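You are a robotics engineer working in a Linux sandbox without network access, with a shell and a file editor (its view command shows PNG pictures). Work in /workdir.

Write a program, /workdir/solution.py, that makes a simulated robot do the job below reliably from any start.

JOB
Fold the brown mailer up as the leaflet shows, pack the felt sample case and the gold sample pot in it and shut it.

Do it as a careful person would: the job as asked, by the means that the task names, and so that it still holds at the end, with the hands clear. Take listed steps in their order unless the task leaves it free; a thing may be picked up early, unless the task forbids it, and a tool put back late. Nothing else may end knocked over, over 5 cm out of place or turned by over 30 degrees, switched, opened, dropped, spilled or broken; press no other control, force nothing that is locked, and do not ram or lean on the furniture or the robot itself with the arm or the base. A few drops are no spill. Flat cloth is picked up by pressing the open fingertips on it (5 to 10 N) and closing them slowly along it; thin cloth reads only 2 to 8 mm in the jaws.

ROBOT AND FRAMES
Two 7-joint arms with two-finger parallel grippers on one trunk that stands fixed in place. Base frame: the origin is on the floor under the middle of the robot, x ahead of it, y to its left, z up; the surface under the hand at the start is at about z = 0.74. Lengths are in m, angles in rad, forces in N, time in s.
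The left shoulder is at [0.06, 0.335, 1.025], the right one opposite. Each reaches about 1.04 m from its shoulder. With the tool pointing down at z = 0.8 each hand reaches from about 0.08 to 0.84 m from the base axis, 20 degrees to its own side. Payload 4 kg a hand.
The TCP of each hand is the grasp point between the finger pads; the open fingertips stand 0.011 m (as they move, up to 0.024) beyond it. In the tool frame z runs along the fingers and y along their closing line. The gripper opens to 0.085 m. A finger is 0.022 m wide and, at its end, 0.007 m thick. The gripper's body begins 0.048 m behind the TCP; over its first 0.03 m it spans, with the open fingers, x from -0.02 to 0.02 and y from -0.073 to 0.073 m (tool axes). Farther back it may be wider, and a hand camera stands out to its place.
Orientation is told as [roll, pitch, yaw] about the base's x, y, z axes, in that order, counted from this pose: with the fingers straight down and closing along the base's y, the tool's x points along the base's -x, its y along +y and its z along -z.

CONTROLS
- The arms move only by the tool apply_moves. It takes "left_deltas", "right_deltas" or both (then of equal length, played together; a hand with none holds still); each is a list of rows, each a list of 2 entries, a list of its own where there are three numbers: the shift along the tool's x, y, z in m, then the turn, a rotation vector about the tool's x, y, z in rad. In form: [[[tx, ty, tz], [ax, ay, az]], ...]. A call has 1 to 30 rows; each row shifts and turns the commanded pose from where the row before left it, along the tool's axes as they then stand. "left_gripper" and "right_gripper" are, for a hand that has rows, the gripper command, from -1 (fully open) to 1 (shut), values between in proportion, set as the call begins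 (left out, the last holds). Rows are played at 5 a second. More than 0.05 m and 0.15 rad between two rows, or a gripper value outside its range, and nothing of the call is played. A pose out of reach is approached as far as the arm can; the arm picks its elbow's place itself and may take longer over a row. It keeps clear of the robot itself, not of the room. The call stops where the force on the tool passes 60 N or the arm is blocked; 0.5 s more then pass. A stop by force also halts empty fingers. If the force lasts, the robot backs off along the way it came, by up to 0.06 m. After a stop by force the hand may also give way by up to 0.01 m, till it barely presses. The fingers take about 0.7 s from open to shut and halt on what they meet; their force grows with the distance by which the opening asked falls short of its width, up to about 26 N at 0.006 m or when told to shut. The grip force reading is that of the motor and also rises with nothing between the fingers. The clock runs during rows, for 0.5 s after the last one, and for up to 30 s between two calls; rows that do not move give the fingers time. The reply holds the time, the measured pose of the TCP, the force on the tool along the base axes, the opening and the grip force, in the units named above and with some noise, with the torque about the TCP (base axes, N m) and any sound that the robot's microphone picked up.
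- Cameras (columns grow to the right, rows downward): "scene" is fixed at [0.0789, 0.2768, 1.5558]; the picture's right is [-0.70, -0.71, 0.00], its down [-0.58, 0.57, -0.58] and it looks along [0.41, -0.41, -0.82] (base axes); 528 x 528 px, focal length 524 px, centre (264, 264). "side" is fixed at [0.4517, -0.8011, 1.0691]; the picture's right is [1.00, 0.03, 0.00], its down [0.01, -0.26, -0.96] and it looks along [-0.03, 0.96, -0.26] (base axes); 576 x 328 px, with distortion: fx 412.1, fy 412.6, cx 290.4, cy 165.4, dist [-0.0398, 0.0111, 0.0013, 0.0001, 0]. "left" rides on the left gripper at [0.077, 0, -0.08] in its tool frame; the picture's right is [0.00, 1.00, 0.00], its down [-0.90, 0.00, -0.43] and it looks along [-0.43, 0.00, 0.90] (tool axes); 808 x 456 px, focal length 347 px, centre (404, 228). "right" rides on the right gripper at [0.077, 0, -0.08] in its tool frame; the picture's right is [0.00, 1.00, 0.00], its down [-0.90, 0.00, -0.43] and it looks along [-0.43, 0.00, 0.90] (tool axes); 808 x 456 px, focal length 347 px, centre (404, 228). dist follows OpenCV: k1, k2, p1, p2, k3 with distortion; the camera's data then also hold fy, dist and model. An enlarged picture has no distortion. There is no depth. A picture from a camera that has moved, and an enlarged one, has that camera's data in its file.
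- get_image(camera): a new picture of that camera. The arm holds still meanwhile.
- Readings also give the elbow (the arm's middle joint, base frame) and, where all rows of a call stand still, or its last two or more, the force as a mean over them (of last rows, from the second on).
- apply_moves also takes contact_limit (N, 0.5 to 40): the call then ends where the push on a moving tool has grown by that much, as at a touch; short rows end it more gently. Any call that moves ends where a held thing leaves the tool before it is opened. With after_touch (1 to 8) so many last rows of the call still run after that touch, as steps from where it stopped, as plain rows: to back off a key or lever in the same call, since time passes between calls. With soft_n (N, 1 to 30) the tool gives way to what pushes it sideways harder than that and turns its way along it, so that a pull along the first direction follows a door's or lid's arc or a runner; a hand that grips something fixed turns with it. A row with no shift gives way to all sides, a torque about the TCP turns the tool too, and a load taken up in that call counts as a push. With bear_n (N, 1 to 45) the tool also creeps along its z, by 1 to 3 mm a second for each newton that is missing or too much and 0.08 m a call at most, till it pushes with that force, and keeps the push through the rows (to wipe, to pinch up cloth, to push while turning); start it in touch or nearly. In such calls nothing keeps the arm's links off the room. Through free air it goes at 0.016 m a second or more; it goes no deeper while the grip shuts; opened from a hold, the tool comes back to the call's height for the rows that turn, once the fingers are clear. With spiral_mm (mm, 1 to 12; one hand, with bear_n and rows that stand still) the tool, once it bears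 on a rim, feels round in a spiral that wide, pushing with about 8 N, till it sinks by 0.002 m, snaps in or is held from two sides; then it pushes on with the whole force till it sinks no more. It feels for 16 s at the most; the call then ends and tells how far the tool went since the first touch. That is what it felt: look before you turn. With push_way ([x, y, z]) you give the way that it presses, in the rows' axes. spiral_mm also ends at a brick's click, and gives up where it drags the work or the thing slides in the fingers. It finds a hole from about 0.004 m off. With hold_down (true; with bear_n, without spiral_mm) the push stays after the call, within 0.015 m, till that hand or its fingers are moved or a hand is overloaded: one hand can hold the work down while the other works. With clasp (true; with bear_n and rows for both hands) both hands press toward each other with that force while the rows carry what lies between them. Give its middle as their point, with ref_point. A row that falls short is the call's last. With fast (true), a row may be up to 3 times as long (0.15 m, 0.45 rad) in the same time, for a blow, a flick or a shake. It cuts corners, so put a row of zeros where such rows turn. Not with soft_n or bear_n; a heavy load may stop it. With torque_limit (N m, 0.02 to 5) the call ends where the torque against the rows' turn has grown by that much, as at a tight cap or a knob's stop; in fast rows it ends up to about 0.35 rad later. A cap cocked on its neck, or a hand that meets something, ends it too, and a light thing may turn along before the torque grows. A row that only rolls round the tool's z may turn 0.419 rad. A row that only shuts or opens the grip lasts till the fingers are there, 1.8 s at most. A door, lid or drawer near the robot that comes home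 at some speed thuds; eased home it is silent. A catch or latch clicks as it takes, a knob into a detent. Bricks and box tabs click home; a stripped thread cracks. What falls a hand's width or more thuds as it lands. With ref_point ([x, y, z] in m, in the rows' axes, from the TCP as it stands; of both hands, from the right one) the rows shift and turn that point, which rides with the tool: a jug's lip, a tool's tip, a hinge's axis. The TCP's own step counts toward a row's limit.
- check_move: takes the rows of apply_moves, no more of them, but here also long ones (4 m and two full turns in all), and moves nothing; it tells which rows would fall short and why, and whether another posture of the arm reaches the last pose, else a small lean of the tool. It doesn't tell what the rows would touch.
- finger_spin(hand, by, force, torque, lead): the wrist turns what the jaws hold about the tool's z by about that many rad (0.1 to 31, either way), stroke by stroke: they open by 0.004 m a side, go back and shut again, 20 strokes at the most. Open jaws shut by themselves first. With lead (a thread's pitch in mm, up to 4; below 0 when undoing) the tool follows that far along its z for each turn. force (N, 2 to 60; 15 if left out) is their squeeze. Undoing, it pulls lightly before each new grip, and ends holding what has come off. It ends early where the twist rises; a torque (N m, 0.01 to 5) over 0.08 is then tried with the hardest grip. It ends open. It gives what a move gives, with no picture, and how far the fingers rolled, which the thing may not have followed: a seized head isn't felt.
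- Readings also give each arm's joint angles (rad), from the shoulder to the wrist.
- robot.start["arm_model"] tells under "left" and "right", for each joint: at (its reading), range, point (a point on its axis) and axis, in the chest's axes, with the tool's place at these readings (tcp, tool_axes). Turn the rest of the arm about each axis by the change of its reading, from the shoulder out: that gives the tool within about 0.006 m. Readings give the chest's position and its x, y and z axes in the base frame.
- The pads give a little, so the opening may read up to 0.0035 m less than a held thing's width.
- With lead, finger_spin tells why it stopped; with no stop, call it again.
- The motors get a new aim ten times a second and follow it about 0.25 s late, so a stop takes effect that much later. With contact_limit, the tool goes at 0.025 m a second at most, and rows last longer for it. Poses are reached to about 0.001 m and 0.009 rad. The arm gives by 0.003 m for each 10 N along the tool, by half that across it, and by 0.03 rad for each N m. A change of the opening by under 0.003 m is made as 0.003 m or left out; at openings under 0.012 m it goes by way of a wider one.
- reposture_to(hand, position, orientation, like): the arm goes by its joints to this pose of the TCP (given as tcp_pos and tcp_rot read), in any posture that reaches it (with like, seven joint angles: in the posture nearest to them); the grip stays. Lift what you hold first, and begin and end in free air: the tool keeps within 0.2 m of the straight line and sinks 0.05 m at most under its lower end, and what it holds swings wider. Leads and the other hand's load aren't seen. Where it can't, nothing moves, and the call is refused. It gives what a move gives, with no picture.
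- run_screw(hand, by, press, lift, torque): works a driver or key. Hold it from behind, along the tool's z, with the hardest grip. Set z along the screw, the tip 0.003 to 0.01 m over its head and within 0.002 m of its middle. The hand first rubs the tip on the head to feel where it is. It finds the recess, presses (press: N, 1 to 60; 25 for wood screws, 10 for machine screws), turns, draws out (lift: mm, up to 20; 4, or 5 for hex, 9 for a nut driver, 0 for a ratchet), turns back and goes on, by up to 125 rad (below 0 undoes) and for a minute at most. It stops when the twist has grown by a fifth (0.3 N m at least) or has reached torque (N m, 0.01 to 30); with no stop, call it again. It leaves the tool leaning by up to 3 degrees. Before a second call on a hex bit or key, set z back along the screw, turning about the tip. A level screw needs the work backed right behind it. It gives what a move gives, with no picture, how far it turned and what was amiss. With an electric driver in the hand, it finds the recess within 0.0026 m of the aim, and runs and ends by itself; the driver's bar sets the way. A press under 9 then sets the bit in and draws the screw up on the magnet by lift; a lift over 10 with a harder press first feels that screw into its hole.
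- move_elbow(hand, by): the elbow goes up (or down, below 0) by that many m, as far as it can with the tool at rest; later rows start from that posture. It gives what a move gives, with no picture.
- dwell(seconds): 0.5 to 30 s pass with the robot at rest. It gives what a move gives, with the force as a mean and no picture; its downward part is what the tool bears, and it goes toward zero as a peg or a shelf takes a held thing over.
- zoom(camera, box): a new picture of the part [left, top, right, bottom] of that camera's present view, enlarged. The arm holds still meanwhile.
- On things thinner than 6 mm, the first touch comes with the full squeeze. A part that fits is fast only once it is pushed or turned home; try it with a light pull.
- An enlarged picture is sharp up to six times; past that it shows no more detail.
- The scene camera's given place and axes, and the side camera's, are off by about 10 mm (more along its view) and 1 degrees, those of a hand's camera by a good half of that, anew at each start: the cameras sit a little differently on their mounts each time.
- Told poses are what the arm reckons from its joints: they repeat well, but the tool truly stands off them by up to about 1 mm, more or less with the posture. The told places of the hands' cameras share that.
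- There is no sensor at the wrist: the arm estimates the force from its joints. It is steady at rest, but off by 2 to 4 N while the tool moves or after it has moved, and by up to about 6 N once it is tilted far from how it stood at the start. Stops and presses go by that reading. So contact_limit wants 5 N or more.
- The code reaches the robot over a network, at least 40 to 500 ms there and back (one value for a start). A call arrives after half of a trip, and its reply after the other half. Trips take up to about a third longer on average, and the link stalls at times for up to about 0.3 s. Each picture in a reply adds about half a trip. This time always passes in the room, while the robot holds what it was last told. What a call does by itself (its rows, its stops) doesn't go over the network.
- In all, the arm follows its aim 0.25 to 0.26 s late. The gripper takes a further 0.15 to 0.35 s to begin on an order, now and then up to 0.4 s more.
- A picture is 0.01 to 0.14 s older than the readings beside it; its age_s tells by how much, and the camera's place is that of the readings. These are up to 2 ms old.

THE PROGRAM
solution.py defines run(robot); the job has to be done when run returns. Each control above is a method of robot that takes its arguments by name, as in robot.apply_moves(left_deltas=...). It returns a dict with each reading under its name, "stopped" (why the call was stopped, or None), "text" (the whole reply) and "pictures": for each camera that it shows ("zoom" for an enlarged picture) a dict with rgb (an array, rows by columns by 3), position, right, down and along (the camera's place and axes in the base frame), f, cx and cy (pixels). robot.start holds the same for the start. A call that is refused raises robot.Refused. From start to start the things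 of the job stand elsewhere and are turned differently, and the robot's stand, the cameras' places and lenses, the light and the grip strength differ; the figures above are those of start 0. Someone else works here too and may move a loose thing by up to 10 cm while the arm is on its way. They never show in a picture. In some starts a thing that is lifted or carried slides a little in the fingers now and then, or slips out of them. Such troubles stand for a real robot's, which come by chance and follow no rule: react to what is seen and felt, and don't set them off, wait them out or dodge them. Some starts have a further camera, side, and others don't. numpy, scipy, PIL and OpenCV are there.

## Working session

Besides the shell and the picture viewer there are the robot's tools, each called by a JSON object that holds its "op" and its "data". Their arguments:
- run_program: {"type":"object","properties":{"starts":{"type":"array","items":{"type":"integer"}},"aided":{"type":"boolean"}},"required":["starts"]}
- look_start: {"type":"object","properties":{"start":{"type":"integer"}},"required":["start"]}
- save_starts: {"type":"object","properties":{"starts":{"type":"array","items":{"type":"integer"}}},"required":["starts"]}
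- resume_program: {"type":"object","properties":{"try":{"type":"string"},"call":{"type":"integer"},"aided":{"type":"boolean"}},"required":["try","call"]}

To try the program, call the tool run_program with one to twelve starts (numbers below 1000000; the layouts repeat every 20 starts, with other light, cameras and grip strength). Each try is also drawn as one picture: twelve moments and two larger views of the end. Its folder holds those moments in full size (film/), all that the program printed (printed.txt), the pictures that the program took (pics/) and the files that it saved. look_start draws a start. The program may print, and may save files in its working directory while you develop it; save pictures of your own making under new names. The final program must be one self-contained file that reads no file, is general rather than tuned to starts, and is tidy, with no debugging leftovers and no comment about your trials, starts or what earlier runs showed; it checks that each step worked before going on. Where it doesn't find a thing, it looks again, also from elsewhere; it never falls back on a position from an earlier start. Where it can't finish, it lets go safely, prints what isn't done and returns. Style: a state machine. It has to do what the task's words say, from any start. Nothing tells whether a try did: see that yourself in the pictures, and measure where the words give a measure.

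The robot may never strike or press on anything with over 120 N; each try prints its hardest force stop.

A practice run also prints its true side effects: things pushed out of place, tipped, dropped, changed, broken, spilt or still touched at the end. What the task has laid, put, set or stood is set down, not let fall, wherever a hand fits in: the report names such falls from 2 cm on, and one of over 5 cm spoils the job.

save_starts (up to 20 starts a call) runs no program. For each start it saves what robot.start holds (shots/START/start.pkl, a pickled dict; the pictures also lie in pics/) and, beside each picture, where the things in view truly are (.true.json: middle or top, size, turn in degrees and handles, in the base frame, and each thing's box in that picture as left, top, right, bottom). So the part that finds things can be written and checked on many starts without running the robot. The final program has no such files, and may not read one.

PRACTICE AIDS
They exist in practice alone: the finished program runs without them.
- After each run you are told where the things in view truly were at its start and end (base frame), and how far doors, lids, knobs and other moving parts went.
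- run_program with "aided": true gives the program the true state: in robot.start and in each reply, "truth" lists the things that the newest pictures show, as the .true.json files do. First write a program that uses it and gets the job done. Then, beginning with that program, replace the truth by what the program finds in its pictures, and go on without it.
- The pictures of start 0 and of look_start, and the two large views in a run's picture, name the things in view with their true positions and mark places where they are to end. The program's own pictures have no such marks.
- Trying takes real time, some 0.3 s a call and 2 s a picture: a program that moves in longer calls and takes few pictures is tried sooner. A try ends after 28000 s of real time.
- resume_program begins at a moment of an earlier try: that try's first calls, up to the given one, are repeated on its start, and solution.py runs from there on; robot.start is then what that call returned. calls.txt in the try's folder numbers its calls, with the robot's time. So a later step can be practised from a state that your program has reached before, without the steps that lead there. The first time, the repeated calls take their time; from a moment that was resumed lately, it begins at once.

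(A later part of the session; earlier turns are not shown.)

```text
truly, at the start (base frame, m): brown mailer middle [0.403, -0.023, 0.741], turned -57.0 degrees; felt sample case middle [0.456, 0.281, 0.748], turned -84.0 degrees; brown mailer inside top [0.407, -0.021, 0.743], turned -57.0 degrees; gold sample pot middle [0.414, -0.253, 0.748], turned -86.0 degrees; brown mailer left lid wing middle [0.492, 0.157, 0.741], turned to 0.0 degrees (shut 90.0, open 0.0); brown mailer right inner wall middle [0.505, -0.181, 0.741], turned to 0.0 degrees (shut 90.0, open 0.0); brown mailer left back ear middle [0.413, 0.12, 0.741], turned to 0.0 degrees (shut 90.0, open 0.0); brown mailer right wall top middle [0.487, -0.154, 0.741], turned to 0.0 degrees (shut 90.0, open 0.0); brown mailer right front ear middle [0.394, -0.165, 0.741], turned to -0.0 degrees (shut 90.0, open 0.0); brown mailer lid middle [0.547, 0.069, 0.741], turned to -0.0 degrees (shut 90.0, open 0.0); brown mailer tuck flap middle [0.615, 0.113, 0.741], turned to -0.0 degrees (shut 90.0, open 0.0); brown mailer right outer wall middle [0.47, -0.126, 0.741], turned to -0.0 degrees (shut 90.0, open 0.0); mailer leaflet middle [0.749, -0.194, 0.873], turned -92.0 degrees; brown mailer back wall middle [0.476, 0.024, 0.741], turned to -0.0 degrees (shut 90.0, open 0.0); brown mailer right back ear middle [0.537, -0.074, 0.741], turned to 0.0 degrees (shut 90.0, open 0.0); brown mailer left wall top middle [0.319, 0.109, 0.741], turned to 0.0 degrees (shut 90.0, open 0.0)
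truly, at the end (base frame, m): brown mailer middle [0.427, -0.056, 0.741], turned -88.0 degrees; felt sample case middle [0.428, -0.028, 0.751], turned -158.0 degrees; brown mailer inside top [0.431, -0.056, 0.743], turned -88.0 degrees; gold sample pot middle [0.429, -0.094, 0.751], turned -45.0 degrees; brown mailer left wall top middle [0.423, 0.034, 0.801], turned to 88.0 degrees (shut 90.0, open 0.0); brown mailer right wall top middle [0.431, -0.146, 0.8], turned to 91.0 degrees (shut 90.0, open 0.0); brown mailer left outer wall middle [0.423, 0.037, 0.771], turned to 89.5 degrees (shut 90.0, open 0.0); brown mailer left lid wing middle [0.424, 0.023, 0.777], turned to 99.1 degrees (shut 90.0, open 0.0); brown mailer left inner wall middle [0.423, 0.03, 0.772], turned to 91.3 degrees (shut 90.0, open 0.0); brown mailer right outer wall middle [0.431, -0.149, 0.771], turned to 89.5 degrees (shut 90.0, open 0.0); brown mailer right lid wing middle [0.431, -0.138, 0.776], turned to 90.3 degrees (shut 90.0, open 0.0); brown mailer left back ear middle [0.454, 0.035, 0.769], turned to 89.5 degrees (shut 90.0, open 0.0); brown mailer left front ear middle [0.391, 0.033, 0.77], turned to 89.5 degrees (shut 90.0, open 0.0); brown mailer right inner wall middle [0.431, -0.142, 0.771], turned to 88.3 degrees (shut 90.0, open 0.0); brown mailer right front ear middle [0.399, -0.147, 0.77], turned to 89.5 degrees (shut 90.0, open 0.0); brown mailer right back ear middle [0.462, -0.145, 0.769], turned to 89.5 degrees (shut 90.0, open 0.0)
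truly, parts that move: brown mailer left lid wing turns from 90 (shut) to 0 (open) degrees: 0 at the start, -1.5 to 172 on the way, 99.1 at the end; brown mailer right inner wall turns from 90 (shut) to 0 (open) degrees: 0 at the start, -14.6 to 118.9 on the way, 88.3 at the end; brown mailer left back ear turns from 90 (shut) to 0 (open) degrees: 0 at the start, -68.2 to 135.2 on the way, 89.5 at the end; brown mailer right wall top turns from 90 (shut) to 0 (open) degrees: 0 at the start, -3.4 to 95 on the way, 91 at the end; brown mailer right front ear turns from 90 (shut) to 0 (open) degrees: -0 at the start, -78.8 to 137.7 on the way, 89.5 at the end; brown mailer lid turns from 90 (shut) to 0 (open) degrees: -0 at the start, -24.8 to 91.3 on the way, 91.3 at the end; brown mailer tuck flap turns from 90 (shut) to 0 (open) degrees: -0 at the start, -28.6 to 116.2 on the way, 88.3 at the end; brown mailer right outer wall turns from 90 (shut) to 0 (open) degrees: -0 at the start, -0.1 to 91.4 on the way, 89.5 at the end
Done: the mailer is folded, packed and shut.

start 1011: the program ran to its end; ended at 887 s after 537 calls; force stops 0; side effects: none; picture: runs/069_start1011/film.png
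truly, at the start (base frame, m): brown mailer middle [0.409, 0.033, 0.741], turned -64.0 degrees; felt sample case middle [0.542, 0.312, 0.748], turned -83.0 degrees; brown mailer inside top [0.412, 0.035, 0.743], turned -64.0 degrees; gold sample pot middle [0.489, -0.285, 0.748], turned 68.0 degrees; brown mailer left lid wing middle [0.517, 0.202, 0.741], turned to 0.0 degrees (shut 90.0, open 0.0); brown mailer left back ear middle [0.434, 0.174, 0.741], turned to 0.0 degrees (shut 90.0, open 0.0); brown mailer right inner wall middle [0.492, -0.136, 0.741], turned to 0.0 degrees (shut 90.0, open 0.0); brown mailer right front ear middle [0.383, -0.107, 0.741], turned to -0.0 degrees (shut 90.0, open 0.0); brown mailer right wall top middle [0.477, -0.107, 0.741], turned to 0.0 degrees (shut 90.0, open 0.0); brown mailer left inner wall middle [0.326, 0.202, 0.741], turned to 0.0 degrees (shut 90.0, open 0.0); brown mailer left wall top middle [0.34, 0.173, 0.741], turned to 0.0 degrees (shut 90.0, open 0.0); brown mailer right outer wall middle [0.463, -0.077, 0.741], turned to -0.0 degrees (shut 90.0, open 0.0); brown mailer left outer wall middle [0.355, 0.144, 0.741], turned to -0.0 degrees (shut 90.0, open 0.0); brown mailer lid middle [0.562, 0.108, 0.741], turned to -0.0 degrees (shut 90.0, open 0.0); brown mailer back wall middle [0.486, 0.071, 0.741], turned to -0.0 degrees (shut 90.0, open 0.0); brown mailer tuck flap middle [0.634, 0.144, 0.741], turned to -0.0 degrees (shut 90.0, open 0.0)
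truly, at the end (base frame, m): brown mailer middle [0.443, -0.053, 0.741], turned -89.0 degrees; felt sample case middle [0.444, -0.024, 0.751], turned -159.0 degrees; brown mailer inside top [0.447, -0.053, 0.743], turned -89.0 degrees; gold sample pot middle [0.444, -0.088, 0.751], turned 87.0 degrees; brown mailer left wall top middle [0.441, 0.038, 0.801], turned to 87.2 degrees (shut 90.0, open 0.0); brown mailer right wall top middle [0.445, -0.143, 0.801], turned to 89.3 degrees (shut 90.0, open 0.0); brown mailer left outer wall middle [0.441, 0.041, 0.771], turned to 89.5 degrees (shut 90.0, open 0.0); brown mailer left lid wing middle [0.442, 0.028, 0.777], turned to 93.7 degrees (shut 90.0, open 0.0); brown mailer right outer wall middle [0.445, -0.146, 0.771], turned to 89.5 degrees (shut 90.0, open 0.0); brown mailer right lid wing middle [0.445, -0.134, 0.776], turned to 90.8 degrees (shut 90.0, open 0.0); brown mailer left inner wall middle [0.441, 0.034, 0.772], turned to 92.1 degrees (shut 90.0, open 0.0); brown mailer left back ear middle [0.472, 0.038, 0.769], turned to 89.5 degrees (shut 90.0, open 0.0); brown mailer right inner wall middle [0.445, -0.139, 0.772], turned to 90.0 degrees (shut 90.0, open 0.0); brown mailer right front ear middle [0.413, -0.143, 0.77], turned to 89.5 degrees (shut 90.0, open 0.0); brown mailer left front ear middle [0.409, 0.037, 0.77], turned to 89.5 degrees (shut 90.0, open 0.0); brown mailer right back ear middle [0.476, -0.142, 0.769], turned to 89.5 degrees (shut 90.0, open 0.0)
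truly, parts that move: brown mailer left lid wing turns from 90 (shut) to 0 (open) degrees: 0 at the start, -1.5 to 172 on the way, 93.7 at the end; brown mailer left back ear turns from 90 (shut) to 0 (open) degrees: 0 at the start, -73.2 to 135.1 on the way, 89.5 at the end; brown mailer right inner wall turns from 90 (shut) to 0 (open) degrees: 0 at the start, -14.4 to 114.4 on the way, 90 at the end; brown mailer right front ear turns from 90 (shut) to 0 (open) degrees: -0 at the start, -78.9 to 139.5 on the way, 89.5 at the end; brown mailer right wall top turns from 90 (shut) to 0 (open) degrees: 0 at the start, -3.4 to 94.9 on the way, 89.3 at the end; brown mailer left inner wall turns from 90 (shut) to 0 (open) degrees: 0 at the start, -13.5 to 108 on the way, 92.1 at the end; brown mailer left wall top turns from 90 (shut) to 0 (open) degrees: 0 at the start, -3.6 to 98 on the way, 87.2 at the end; brown mailer right outer wall turns from 90 (shut) to 0 (open) degrees: -0 at the start, -0.1 to 90.4 on the way, 89.5 at the end
Done: the mailer is folded, packed and shut.

start 1012: the program ran to its end; ended at 957 s after 562 calls; force stops 0; side effects: none; picture: runs/069_start1012/film.png
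truly, at the start (base frame, m): brown mailer middle [0.422, -0.026, 0.741], turned -71.0 degrees; felt sample case middle [0.458, 0.21, 0.748], turned -44.0 degrees; brown mailer inside top [0.426, -0.025, 0.743], turned -71.0 degrees; gold sample pot middle [0.309, -0.205, 0.748], turned 91.0 degrees; brown mailer right inner wall middle [0.485, -0.203, 0.741], turned to 0.0 degrees (shut 90.0, open 0.0); brown mailer right wall top middle [0.474, -0.173, 0.741], turned to 0.0 degrees (shut 90.0, open 0.0); brown mailer right outer wall middle [0.463, -0.142, 0.741], turned to -0.0 degrees (shut 90.0, open 0.0); brown mailer right back ear middle [0.54, -0.106, 0.741], turned to 0.0 degrees (shut 90.0, open 0.0); brown mailer right front ear middle [0.38, -0.163, 0.741], turned to -0.0 degrees (shut 90.0, open 0.0); brown mailer right lid wing middle [0.618, -0.067, 0.741], turned to 0.0 degrees (shut 90.0, open 0.0); brown mailer left lid wing middle [0.549, 0.129, 0.741], turned to 0.0 degrees (shut 90.0, open 0.0); brown mailer back wall middle [0.503, 0.003, 0.741], turned to -0.0 degrees (shut 90.0, open 0.0); brown mailer left back ear middle [0.464, 0.11, 0.741], turned to 0.0 degrees (shut 90.0, open 0.0); brown mailer front wall middle [0.341, -0.055, 0.741], turned to 0.0 degrees (shut 90.0, open 0.0); brown mailer lid middle [0.583, 0.031, 0.741], turned to -0.0 degrees (shut 90.0, open 0.0); brown mailer left wall top middle [0.37, 0.121, 0.741], turned to 0.0 degrees (shut 90.0, open 0.0)
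truly, at the end (base frame, m): brown mailer middle [0.45, -0.056, 0.741], turned -90.0 degrees; felt sample case middle [0.453, -0.027, 0.751], turned -160.0 degrees; brown mailer inside top [0.454, -0.056, 0.743], turned -90.0 degrees; gold sample pot middle [0.451, -0.095, 0.751], turned 144.0 degrees; brown mailer left wall top middle [0.45, 0.034, 0.801], turned to 88.7 degrees (shut 90.0, open 0.0); brown mailer right wall top middle [0.45, -0.147, 0.8], turned to 90.7 degrees (shut 90.0, open 0.0); brown mailer left outer wall middle [0.45, 0.037, 0.771], turned to 89.5 degrees (shut 90.0, open 0.0); brown mailer left lid wing middle [0.45, 0.025, 0.777], turned to 92.2 degrees (shut 90.0, open 0.0); brown mailer right outer wall middle [0.45, -0.15, 0.771], turned to 89.5 degrees (shut 90.0, open 0.0); brown mailer right lid wing middle [0.45, -0.138, 0.776], turned to 91.0 degrees (shut 90.0, open 0.0); brown mailer left inner wall middle [0.45, 0.03, 0.772], turned to 90.6 degrees (shut 90.0, open 0.0); brown mailer right inner wall middle [0.45, -0.143, 0.771], turned to 88.6 degrees (shut 90.0, open 0.0); brown mailer left back ear middle [0.481, 0.034, 0.769], turned to 89.5 degrees (shut 90.0, open 0.0); brown mailer left front ear middle [0.418, 0.034, 0.77], turned to 89.5 degrees (shut 90.0, open 0.0); brown mailer right front ear middle [0.418, -0.147, 0.77], turned to 89.5 degrees (shut 90.0, open 0.0); brown mailer right back ear middle [0.481, -0.147, 0.769], turned to 89.5 degrees (shut 90.0, open 0.0)
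truly, parts that move: brown mailer right inner wall turns from 90 (shut) to 0 (open) degrees: 0 at the start, -12.6 to 115.2 on the way, 88.6 at the end; brown mailer right wall top turns from 90 (shut) to 0 (open) degrees: 0 at the start, -3.8 to 94 on the way, 90.7 at the end; brown mailer right outer wall turns from 90 (shut) to 0 (open) degrees: -0 at the start, -0.1 to 90.4 on the way, 89.5 at the end; brown mailer right back ear turns from 90 (shut) to 0 (open) degrees: 0 at the start, -77.5 to 128.5 on the way, 89.5 at the end; brown mailer right front ear turns from 90 (shut) to 0 (open) degrees: -0 at the start, -78.8 to 135.2 on the way, 89.5 at the end; brown mailer right lid wing turns from 90 (shut) to 0 (open) degrees: 0 at the start, 0 to 172 on the way, 91 at the end; brown mailer left lid wing turns from 90 (shut) to 0 (open) degrees: 0 at the start, -1.5 to 172 on the way, 92.2 at the end; brown mailer back wall turns from 90 (shut) to 0 (open) degrees: -0 at the start, -0 to 163.1 on the way, 91.2 at the end
Done: the mailer is folded, packed and shut.

start 1017: the program ran to its end; ended at 832 s after 517 calls; force stops 0; side effects: none; picture: runs/069_start1017/film.png
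truly, at the start (base frame, m): brown mailer middle [0.455, -0.051, 0.741], turned -60.0 degrees; felt sample case middle [0.433, 0.269, 0.748], turned -105.0 degrees; brown mailer inside top [0.459, -0.049, 0.743], turned -60.0 degrees; gold sample pot middle [0.542, -0.315, 0.748], turned 82.0 degrees; brown mailer right wall top middle [0.533, -0.186, 0.741], turned to 0.0 degrees (shut 90.0, open 0.0); brown mailer right inner wall middle [0.55, -0.214, 0.741], turned to 0.0 degrees (shut 90.0, open 0.0); brown mailer right front ear middle [0.44, -0.193, 0.741], turned to -0.0 degrees (shut 90.0, open 0.0); brown mailer right outer wall middle [0.517, -0.157, 0.741], turned to -0.0 degrees (shut 90.0, open 0.0); brown mailer right back ear middle [0.586, -0.108, 0.741], turned to 0.0 degrees (shut 90.0, open 0.0); brown mailer front wall middle [0.381, -0.094, 0.741], turned to 0.0 degrees (shut 90.0, open 0.0); brown mailer back wall middle [0.53, -0.008, 0.741], turned to -0.0 degrees (shut 90.0, open 0.0); brown mailer left back ear middle [0.471, 0.091, 0.741], turned to 0.0 degrees (shut 90.0, open 0.0); brown mailer right lid wing middle [0.656, -0.055, 0.741], turned to 0.0 degrees (shut 90.0, open 0.0); brown mailer left wall top middle [0.377, 0.084, 0.741], turned to 0.0 degrees (shut 90.0, open 0.0); brown mailer left outer wall middle [0.394, 0.056, 0.741], turned to -0.0 degrees (shut 90.0, open 0.0); brown mailer left inner wall middle [0.361, 0.112, 0.741], turned to 0.0 degrees (shut 90.0, open 0.0)
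truly, at the end (base frame, m): brown mailer middle [0.439, -0.054, 0.741], turned -89.0 degrees; felt sample case middle [0.441, -0.026, 0.751], turned -160.0 degrees; brown mailer inside top [0.443, -0.054, 0.743], turned -89.0 degrees; gold sample pot middle [0.441, -0.093, 0.751], turned 116.0 degrees; brown mailer right wall top middle [0.44, -0.144, 0.801], turned to 90.3 degrees (shut 90.0, open 0.0); brown mailer left wall top middle [0.439, 0.036, 0.801], turned to 88.2 degrees (shut 90.0, open 0.0); brown mailer right outer wall middle [0.44, -0.148, 0.771], turned to 89.5 degrees (shut 90.0, open 0.0); brown mailer right lid wing middle [0.441, -0.136, 0.776], turned to 90.8 degrees (shut 90.0, open 0.0); brown mailer left outer wall middle [0.439, 0.039, 0.771], turned to 89.5 degrees (shut 90.0, open 0.0); brown mailer left lid wing middle [0.439, 0.027, 0.777], turned to 93.4 degrees (shut 90.0, open 0.0); brown mailer right inner wall middle [0.44, -0.14, 0.771], turned to 89.0 degrees (shut 90.0, open 0.0); brown mailer left inner wall middle [0.439, 0.032, 0.772], turned to 91.1 degrees (shut 90.0, open 0.0); brown mailer right front ear middle [0.408, -0.144, 0.77], turned to 89.5 degrees (shut 90.0, open 0.0); brown mailer left back ear middle [0.47, 0.036, 0.769], turned to 89.5 degrees (shut 90.0, open 0.0); brown mailer right back ear middle [0.471, -0.144, 0.769], turned to 89.5 degrees (shut 90.0, open 0.0); brown mailer left front ear middle [0.407, 0.036, 0.77], turned to 89.5 degrees (shut 90.0, open 0.0)
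truly, parts that move: brown mailer right wall top turns from 90 (shut) to 0 (open) degrees: 0 at the start, -3.4 to 94.9 on the way, 90.3 at the end; brown mailer right inner wall turns from 90 (shut) to 0 (open) degrees: 0 at the start, -13 to 115.2 on the way, 89 at the end; brown mailer right front ear turns from 90 (shut) to 0 (open) degrees: -0 at the start, -78.8 to 139.6 on the way, 89.5 at the end; brown mailer right outer wall turns from 90 (shut) to 0 (open) degrees: -0 at the start, -0.1 to 90.8 on the way, 89.5 at the end; brown mailer right back ear turns from 90 (shut) to 0 (open) degrees: 0 at the start, -75.9 to 129.9 on the way, 89.5 at the end; brown mailer front wall turns from 90 (shut) to 0 (open) degrees: 0 at the start, 0 to 161.5 on the way, 89.1 at the end; brown mailer back wall turns from 90 (shut) to 0 (open) degrees: -0 at the start, -0 to 162.9 on the way, 91.2 at the end; brown mailer left back ear turns from 90 (shut) to 0 (open) degrees: 0 at the start, -75.9 to 134.2 on the way, 89.5 at the end
Done: the mailer is folded, packed and shut.

start 1018: the program ran to its end; ended at 937 s after 558 calls; force stops 0; side effects: none; picture: runs/069_start1018/film.png
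truly, at the start (base frame, m): brown mailer middle [0.368, 0.025, 0.741], turned -118.0 degrees; felt sample case middle [0.583, 0.209, 0.748], turned -159.0 degrees; brown mailer inside top [0.372, 0.023, 0.743], turned -118.0 degrees; gold sample pot middle [0.372, -0.242, 0.748], turned -160.0 degrees; brown mailer left inner wall middle [0.456, 0.191, 0.741], turned to 0.0 degrees (shut 90.0, open 0.0); brown mailer left wall top middle [0.441, 0.163, 0.741], turned to 0.0 degrees (shut 90.0, open 0.0); brown mailer left outer wall middle [0.426, 0.134, 0.741], turned to -0.0 degrees (shut 90.0, open 0.0); brown mailer right lid wing middle [0.47, -0.147, 0.741], turned to 0.0 degrees (shut 90.0, open 0.0); brown mailer left front ear middle [0.347, 0.166, 0.741], turned to -0.0 degrees (shut 90.0, open 0.0); brown mailer left back ear middle [0.497, 0.087, 0.741], turned to 0.0 degrees (shut 90.0, open 0.0); brown mailer tuck flap middle [0.59, -0.093, 0.741], turned to -0.0 degrees (shut 90.0, open 0.0); brown mailer right back ear middle [0.389, -0.116, 0.741], turned to 0.0 degrees (shut 90.0, open 0.0); brown mailer lid middle [0.518, -0.055, 0.741], turned to -0.0 degrees (shut 90.0, open 0.0); mailer leaflet middle [0.781, 0.19, 0.873], turned -76.0 degrees; brown mailer left lid wing middle [0.568, 0.036, 0.741], turned to 0.0 degrees (shut 90.0, open 0.0); brown mailer back wall middle [0.444, -0.015, 0.741], turned to -0.0 degrees (shut 90.0, open 0.0)
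truly, at the end (base frame, m): brown mailer middle [0.446, -0.043, 0.741], turned -91.0 degrees; felt sample case middle [0.447, -0.015, 0.751], turned -162.0 degrees; brown mailer inside top [0.45, -0.043, 0.743], turned -91.0 degrees; gold sample pot middle [0.447, -0.081, 0.751], turned -152.0 degrees; brown mailer left wall top middle [0.447, 0.047, 0.801], turned to 86.6 degrees (shut 90.0, open 0.0); brown mailer right wall top middle [0.444, -0.133, 0.801], turned to 89.9 degrees (shut 90.0, open 0.0); brown mailer left outer wall middle [0.447, 0.051, 0.771], turned to 89.5 degrees (shut 90.0, open 0.0); brown mailer left lid wing middle [0.448, 0.038, 0.777], turned to 92.0 degrees (shut 90.0, open 0.0); brown mailer right outer wall middle [0.444, -0.136, 0.771], turned to 89.5 degrees (shut 90.0, open 0.0); brown mailer right lid wing middle [0.445, -0.125, 0.777], turned to 90.7 degrees (shut 90.0, open 0.0); brown mailer left inner wall middle [0.447, 0.043, 0.772], turned to 92.7 degrees (shut 90.0, open 0.0); brown mailer right inner wall middle [0.444, -0.129, 0.772], turned to 89.4 degrees (shut 90.0, open 0.0); brown mailer left front ear middle [0.415, 0.048, 0.77], turned to 89.5 degrees (shut 90.0, open 0.0); brown mailer left back ear middle [0.478, 0.047, 0.769], turned to 89.5 degrees (shut 90.0, open 0.0); brown mailer right front ear middle [0.412, -0.132, 0.77], turned to 89.5 degrees (shut 90.0, open 0.0); brown mailer right back ear middle [0.475, -0.134, 0.769], turned to 89.5 degrees (shut 90.0, open 0.0)
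truly, parts that move: brown mailer left inner wall turns from 90 (shut) to 0 (open) degrees: 0 at the start, -13.2 to 108.6 on the way, 92.7 at the end; brown mailer left wall top turns from 90 (shut) to 0 (open) degrees: 0 at the start, -3.4 to 98 on the way, 86.6 at the end; brown mailer left outer wall turns from 90 (shut) to 0 (open) degrees: -0 at the start, -1.3 to 90.4 on the way, 89.5 at the end; brown mailer right lid wing turns from 90 (shut) to 0 (open) degrees: 0 at the start, 0 to 172 on the way, 90.7 at the end; brown mailer left front ear turns from 90 (shut) to 0 (open) degrees: -0 at the start, -78.8 to 148.3 on the way, 89.5 at the end; brown mailer left back ear turns from 90 (shut) to 0 (open) degrees: 0 at the start, -77.4 to 134.1 on the way, 89.5 at the end; brown mailer tuck flap turns from 90 (shut) to 0 (open) degrees: -0 at the start, -28 to 117 on the way, 88.3 at the end; brown mailer right back ear turns from 90 (shut) to 0 (open) degrees: 0 at the start, -77.4 to 130.6 on the way, 89.5 at the end
Done: the mailer is folded, packed and shut.
```

```bash
cd /workdir; cmp solution.py dev/final_v3.py && echo same; ls runs/069_start1000 runs/069_start1000/pics | head -100; cat runs/069_start1000/printed.txt | tail -40
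```

```text
same
runs/069_start1000:
calls.txt
film
film.png
pics
printed.txt
solution.py

runs/069_start1000/pics:
000_left.json
000_left.png
000_right.json
000_right.png
000_scene.json
000_scene.png
000_side.json
000_side.png
001_left.json
001_left.png
002_right.json
002_right.png
005_left.json
005_left.png
006_right.json
006_right.png
014_left.json
014_left.png
015_right.json
015_right.png
020_left.json
020_left.png
021_right.json
021_right.png
024_right.json
024_right.png
026_right.json
026_right.png
028_right.json
028_right.png
031_right.json
031_right.png
033_right.json
033_right.png
035_right.json
035_right.png
045_right.json
045_right.png
055_left.json
055_left.png
058_left.json
058_left.png
060_left.json
060_left.png
070_left.json
070_left.png
082_left.json
082_left.png
083_right.json
083_right.png
093_left.json
093_left.png
094_right.json
094_right.png
101_left.json
101_left.png
103_right.json
103_right.png
106_left.json
106_left.png
107_right.json
107_right.png
113_left.json
113_left.png
114_right.json
114_right.png
123_left.json
123_left.png
124_right.json
124_right.png
125_left.json
125_left.png
126_right.json
126_right.png
150_left.json
150_left.png
151_right.json
151_right.png
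162_left.json
162_left.png
163_right.json
163_right.png
171_left.json
171_left.png
172_right.json
172_right.png
184_left.json
184_left.png
185_right.json
185_right.png
196_left.json
Trouble at 'pack the felt sample case': the felt sample case is not in the fingers
Trouble at 'pack the felt sample case': the felt sample case is not in sight
Trouble at 'pack the felt sample case': the felt sample case is not in sight
Trouble at 'pack the felt sample case': the felt sample case is not in sight
Trouble at 'pack the felt sample case': the felt sample case is not in sight
Not done: pack the felt sample case, pack the gold sample pot, stand the lid up, fold the wings in, bend the tuck flap, shut the lid.
```

View /workdir/runs/069_start1000/film.png

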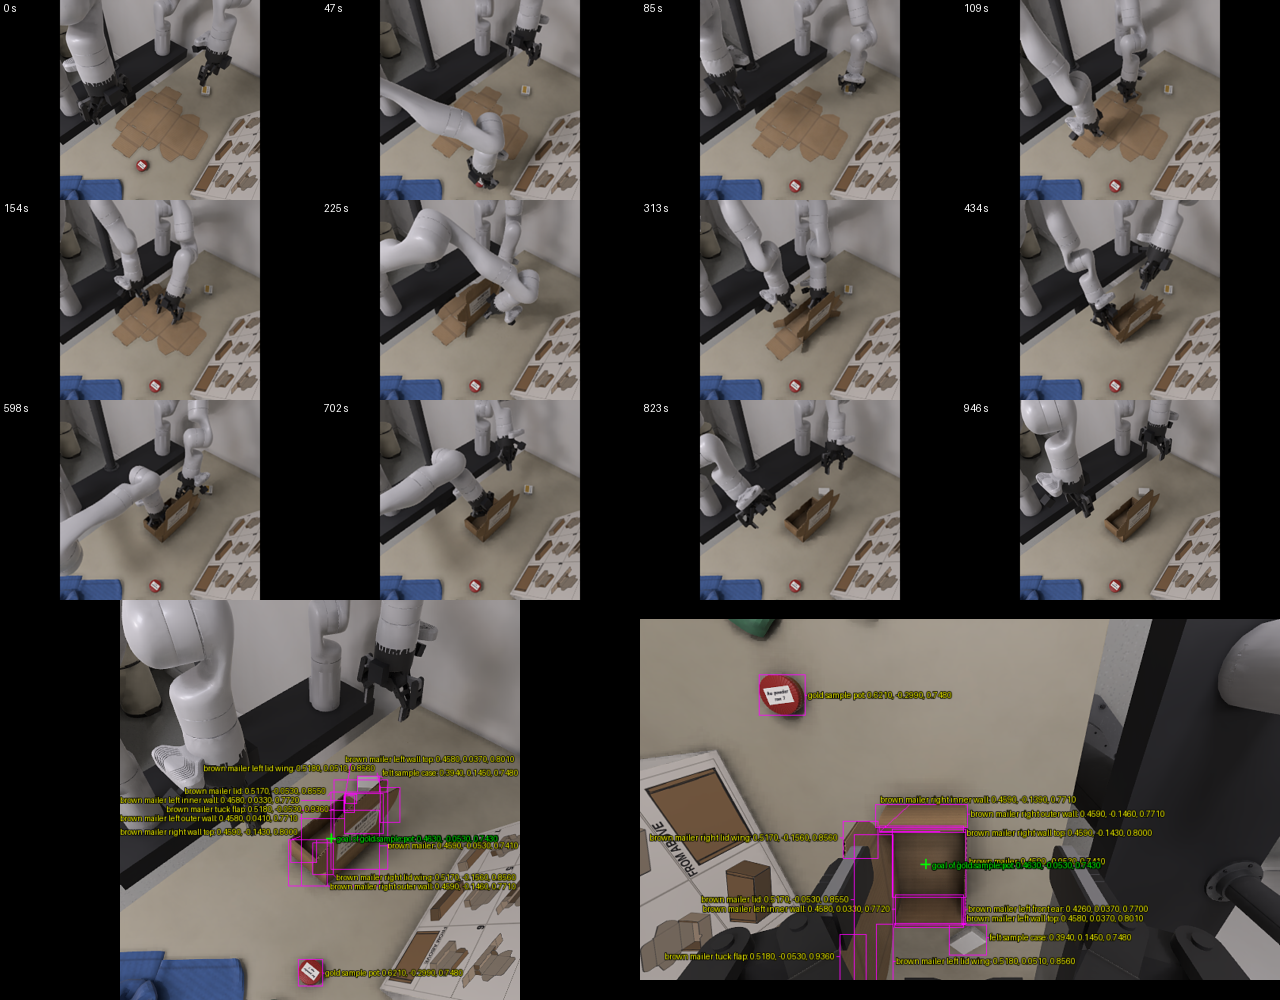

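```bash
cd /workdir; ls runs/069_start1000/pics | grep png | tail -32; tail -70 runs/069_start1000/calls.txt | cut -c1-200; grep -n "def \|^class " solution.py | sed -n 1,200p
```

```text
522_left.png
523_right.png
526_left.png
527_right.png
530_left.png
531_right.png
538_left.png
539_right.png
540_left.png
541_right.png
547_left.png
553_left.png
554_right.png
557_left.png
558_right.png
560_left.png
561_right.png
564_left.png
565_right.png
571_left.png
572_right.png
573_left.png
574_right.png
580_left.png
587_left.png
588_right.png
590_left.png
591_right.png
593_left.png
594_right.png
598_left.png
599_right.png
479 852.9 s get_image
480 854.1 s apply_moves
481 855.4 s apply_moves
482 856.6 s apply_moves
483 860.5 s apply_moves
484 861.9 s apply_moves
485 863.0 s apply_moves
486 863.4 s get_image
487 864.0 s get_image
488 865.9 s get_image
489 866.5 s get_image
490 868.4 s apply_moves
491 870.1 s apply_moves
492 872.0 s apply_moves
493 873.2 s apply_moves
494 873.6 s get_image
495 875.7 s apply_moves
496 877.2 s apply_moves
497 878.8 s apply_moves
498 881.3 s apply_moves
499 882.4 s apply_moves
500 882.7 s get_image
501 883.2 s get_image
502 886.3 s apply_moves
503 888.2 s apply_moves
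504 888.5 s get_image
505 889.1 s get_image
506 891.0 s apply_moves
507 891.3 s get_image
508 891.9 s get_image
509 893.9 s apply_moves
510 896.4 s apply_moves
511 896.8 s get_image
512 897.3 s get_image
513 898.6 s apply_moves
514 899.9 s apply_moves
515 901.1 s apply_moves
516 904.2 s apply_moves
517 905.8 s apply_moves
518 906.2 s get_image
519 906.7 s get_image
520 908.6 s get_image
521 909.2 s get_image
522 911.2 s apply_moves
523 912.7 s apply_moves
524 914.4 s apply_moves
525 916.1 s apply_moves
526 916.5 s get_image
527 919.2 s apply_moves
528 920.4 s apply_moves
529 922.6 s apply_moves
530 924.3 s apply_moves
531 927.4 s apply_moves
532 928.6 s apply_moves
533 929.0 s get_image
534 929.5 s get_image
535 931.8 s apply_moves
536 932.2 s get_image
537 932.8 s get_image
538 935.1 s apply_moves
539 935.5 s get_image
540 936.1 s get_image
541 938.0 s apply_moves
542 940.2 s apply_moves
543 941.5 s apply_moves
544 941.9 s get_image
545 942.5 s get_image
546 943.8 s apply_moves
547 945.0 s apply_moves
548 946.3 s apply_moves
29:class Trouble(Exception):
33:def sin(a):
37:def cos(a):
41:def turn(vector_deg):
45:def leaning(lean):
50:def tip_length(width):
55:def tool_axes(pose):
60:def spin_and_lean(axes):
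68:class Frame:
71:    def __init__(self, x, y, z, yaw):
75:    def world(self, points):
78:    def local(self, points):
82:def table_frame(pose):
86:def square_frame(x, y):
91:class Hand:
94:    def __init__(self, name):
100:    def named(self, angles):
104:    def read(self, reply):
112:    def last_joint(self):
116:    def flipped(self):
119:    def place(self, frame, at, spin, lean=(0, 0), ref=(0, 0, 0), width=None):
128:    def shifted(self, x=0, y=0, z=0):
131:    def spin_in(self, frame):
135:    def tip_in(self, frame):
138:    def pads(self):
144:    def pinches(self):
147:    def drawn_back(self, by):
150:    def shoulder(self):
153:    def cramp(self, pose):
161:class Arms:
164:    def __init__(self, robot):
173:    def other(self, hand):
176:    def take(self, reply):
183:    def steps(start, poses, step, swing):
195:    def move(self, paths, widths=None, step=45.0, swing=7.5, **options):
228:    def safe_rows(self, path):
234:    def play(self, paths, widths, options):
249:    def touch(self, hand, depth=20.0, limit=6.0):
253:    def bear(self, hand, force):
258:    def press_to(self, hand, goal, limit=47.0):
269:    def ease_off(self, hand, by=35.0):
273:    def travel(self, paths, widths=None, **options):
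287:    def uncramped(self, hand, poses):
293:    def reposture(self, hand):
301:    def raise_elbow(self):
325:class Flap:
328:    def __init__(self, crease, outward, length=0.0):
331:    def point(self, angle, radius, below=CARD / 2):
337:class Folder:
340:    def __init__(self, arms):
344:    def at(self, hand, *where, **more):
347:    def park(self, stations, frame=None):
349:        def pose(hand, station, spin=None):
372:    def unflip(self, hand):
382:    def hold(self, hand, spot, spin, lean, width, force=32):
395:    def hold_base(self, hand, spot=(25, -10), lean=(12, -3)):
398:    def release(self, hand):
408:    def slide(self, goal, pairs):
410:        def pose(hand, frame, z):
429:    def lift(self, hand, flap, spin, push):
431:        def pose(a, radius):
446:    def feel_level(self, hand, off_table, on_card):
456:    def crease(self, hand, pose, start):
462:    def loosen_front(self, hand, push):
466:    def take_flap(self, hand, flap, spin, grip, push):
468:        def pose(out, z):
479:    def swing_lid(self, hand, holder, push):
481:        def grip(back, tip, pull=0):
495:    def hold_side(self, hand):
498:    def back_wall(self, hand, top, radius):
500:        def pose(at, lean):
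508:    def front_wall(self, hand, radius):
509:        def pose(at):
517:    def sweep_ear(self, hand, way, spin, low, angles, outward, backward):
524:    def back_ear(self, hand):
525:        def pose(at, lean):
532:    def front_ear(self, hand):
533:        def pose(at, lean):
539:    def flatten_side(self, hand):
544:    def raise_side(self, hand, push):
548:        def grip(angle, radius, up, lean=0, inward=0):
568:    def roll_side(self, hand):
576:    def astride(self, hand, inner, outer):
584:    def prop_walls(self, hand):
586:        def pose(way, y, z):
594:    def cage(self, hand, shut, z=29):
599:    def seat_tabs(self, hand, helper, first):
601:        def pose(x, z):
632:    def press_top(self, hand, helper):
635:        def on_top():
653:    def press_home(self, hand):
655:        def pose(z):
664:    def clamp(self, hand):
666:        def pose(x, z, lean=-26):
678:    def carry(self, hand, goal):
684:    def unclamp(self, hand, width=30):
688:    def fold_wing(self, hand):
690:        def pose(angle, radius=38, up=0, push=0):
698:    def fold_tuck(self, hand, tilt):
700:        def pose(back, lean, radius=16, width=CARD):
713:    def stop_pose(self, hand, at=(22, HALF_Y + CARD / 2, 48), lean=50):
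716:    def back_stop(self, hand):
722:    def shut_lid(self, hand, stop):
724:        def front(angle, radius, lean=0):
728:        def rear(y, z, lean=-3, width=OPEN):
743:    def stand_lid_up(self, hand, holder, edge):
745:        def hold(x, z):
748:        def push(angle, out=0):
763:    def press_lid(self, hand):
765:        def pose(z):
785:def box(x0, x1, y0, y1):
789:def blank_panels():
814:def slabs(angles):
827:def sample(image, pixels, outside=np.nan):
832:class Camera:
835:    def __init__(self):
838:    def learn_card(self, views):
849:class View:
852:    def __init__(self, picture, camera, pads):
866:    def card(self):
871:    def evidence(self):
876:    def forget(self):
881:    def eye(self, mount=None):
885:    def project(self, points, mount=None):
890:    def cast(self, pixels, height):
896:    def silhouette(self, solids):
902:    def fill(self, solids):
908:    def rim(self, solids):
925:    def edges(self, pixels, normals, reach):
940:def between_corners(corners, rows):
945:def solids_at(pose, angles):
950:def search(views, angles, middle, reach):
972:def cover(views, pose, angles):
978:def gauge(views, pose, angles, unsure):
988:class Fit:
991:    def __init__(self, views, pose, angles, loose, cameras=()):
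992:        def unpack(v):
996:        def misses(v):
1002:        def costs(v):
1028:def patches(view, mask, height):
1037:def find_pot(view, floor=0.0):
1045:def find_case(view, floor=0.0):
1059:def bare_table(view):
1068:class Chart:
1072:    def __init__(self, views, mailer, things):
1085:    def distance_map(self, mask):
1088:    def distance(self, outlines):
1095:    def index(self, points):
1099:    def room_at(self, points):
1102:    def places(self):
1115:    def swept(self, mailer, first, second):
1124:    def parking(self, swept, thing, radius, other, hand):
1135:class Item:
1138:    def __init__(self, name, find, width, radius, spot, spin):
1143:    def hand_pose(self, frame, at, spin):
1147:    def turned_from(self, pose):
1150:    def lies_at(self, pose, within=5):
1165:class Job:
1168:    def __init__(self, robot):
1199:    def run(self):
1218:    def both(self, value):
1223:    def look(self, *hands):
1227:    def look_from(self, frame, lookout):
1231:    def track(self, views, unsure):
1245:    def locate(self, *unsure):
1259:    def spot(self, item, views):
1268:    def seek(self, item):
1274:    def in_tray(self, item):
1279:    def ready(self, stations, *unsure):
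1289:    def strayed(self, goal, distance, angle):
1293:    def expect(self, what, least):
1299:    def rise(self):
1308:    def retreat(self):
1317:    def let_go(self, hand):
1324:    def set_down(self):
1335:    def survey(self):
1356:    def make_room(self, margin=10):
1371:    def square(self):
1380:    def shift(self, goal):
1398:    def hold_flat(self):
1407:    def loosen_front(self):
1418:    def raise_back(self):
1437:    def raise_front(self):
1449:    def hold_for(self, hand, station, *unsure):
1457:    def fold_ears(self, hand):
1471:    def raise_side(self, hand):
1484:    def roll_side(self, hand):
1496:    def fold_side(self, hand):
1505:    def press_right_wall(self):
1512:    def over(self, item, spin, z):
1515:    def packing(self, item, x, y, z):
1518:    def grip_spin(self, item, opening, liked):
1526:        def points(pose):
1529:        def cost(spin):
1538:    def route(self, item, frame, spin, z):
1545:    def pick(self, item, frame):
1573:    def straddle(self, item, spin, opening, wary):
1576:        def still_there():
1586:    def draw_clear(self, item, spin):
1606:    def place_of(self, item):
```

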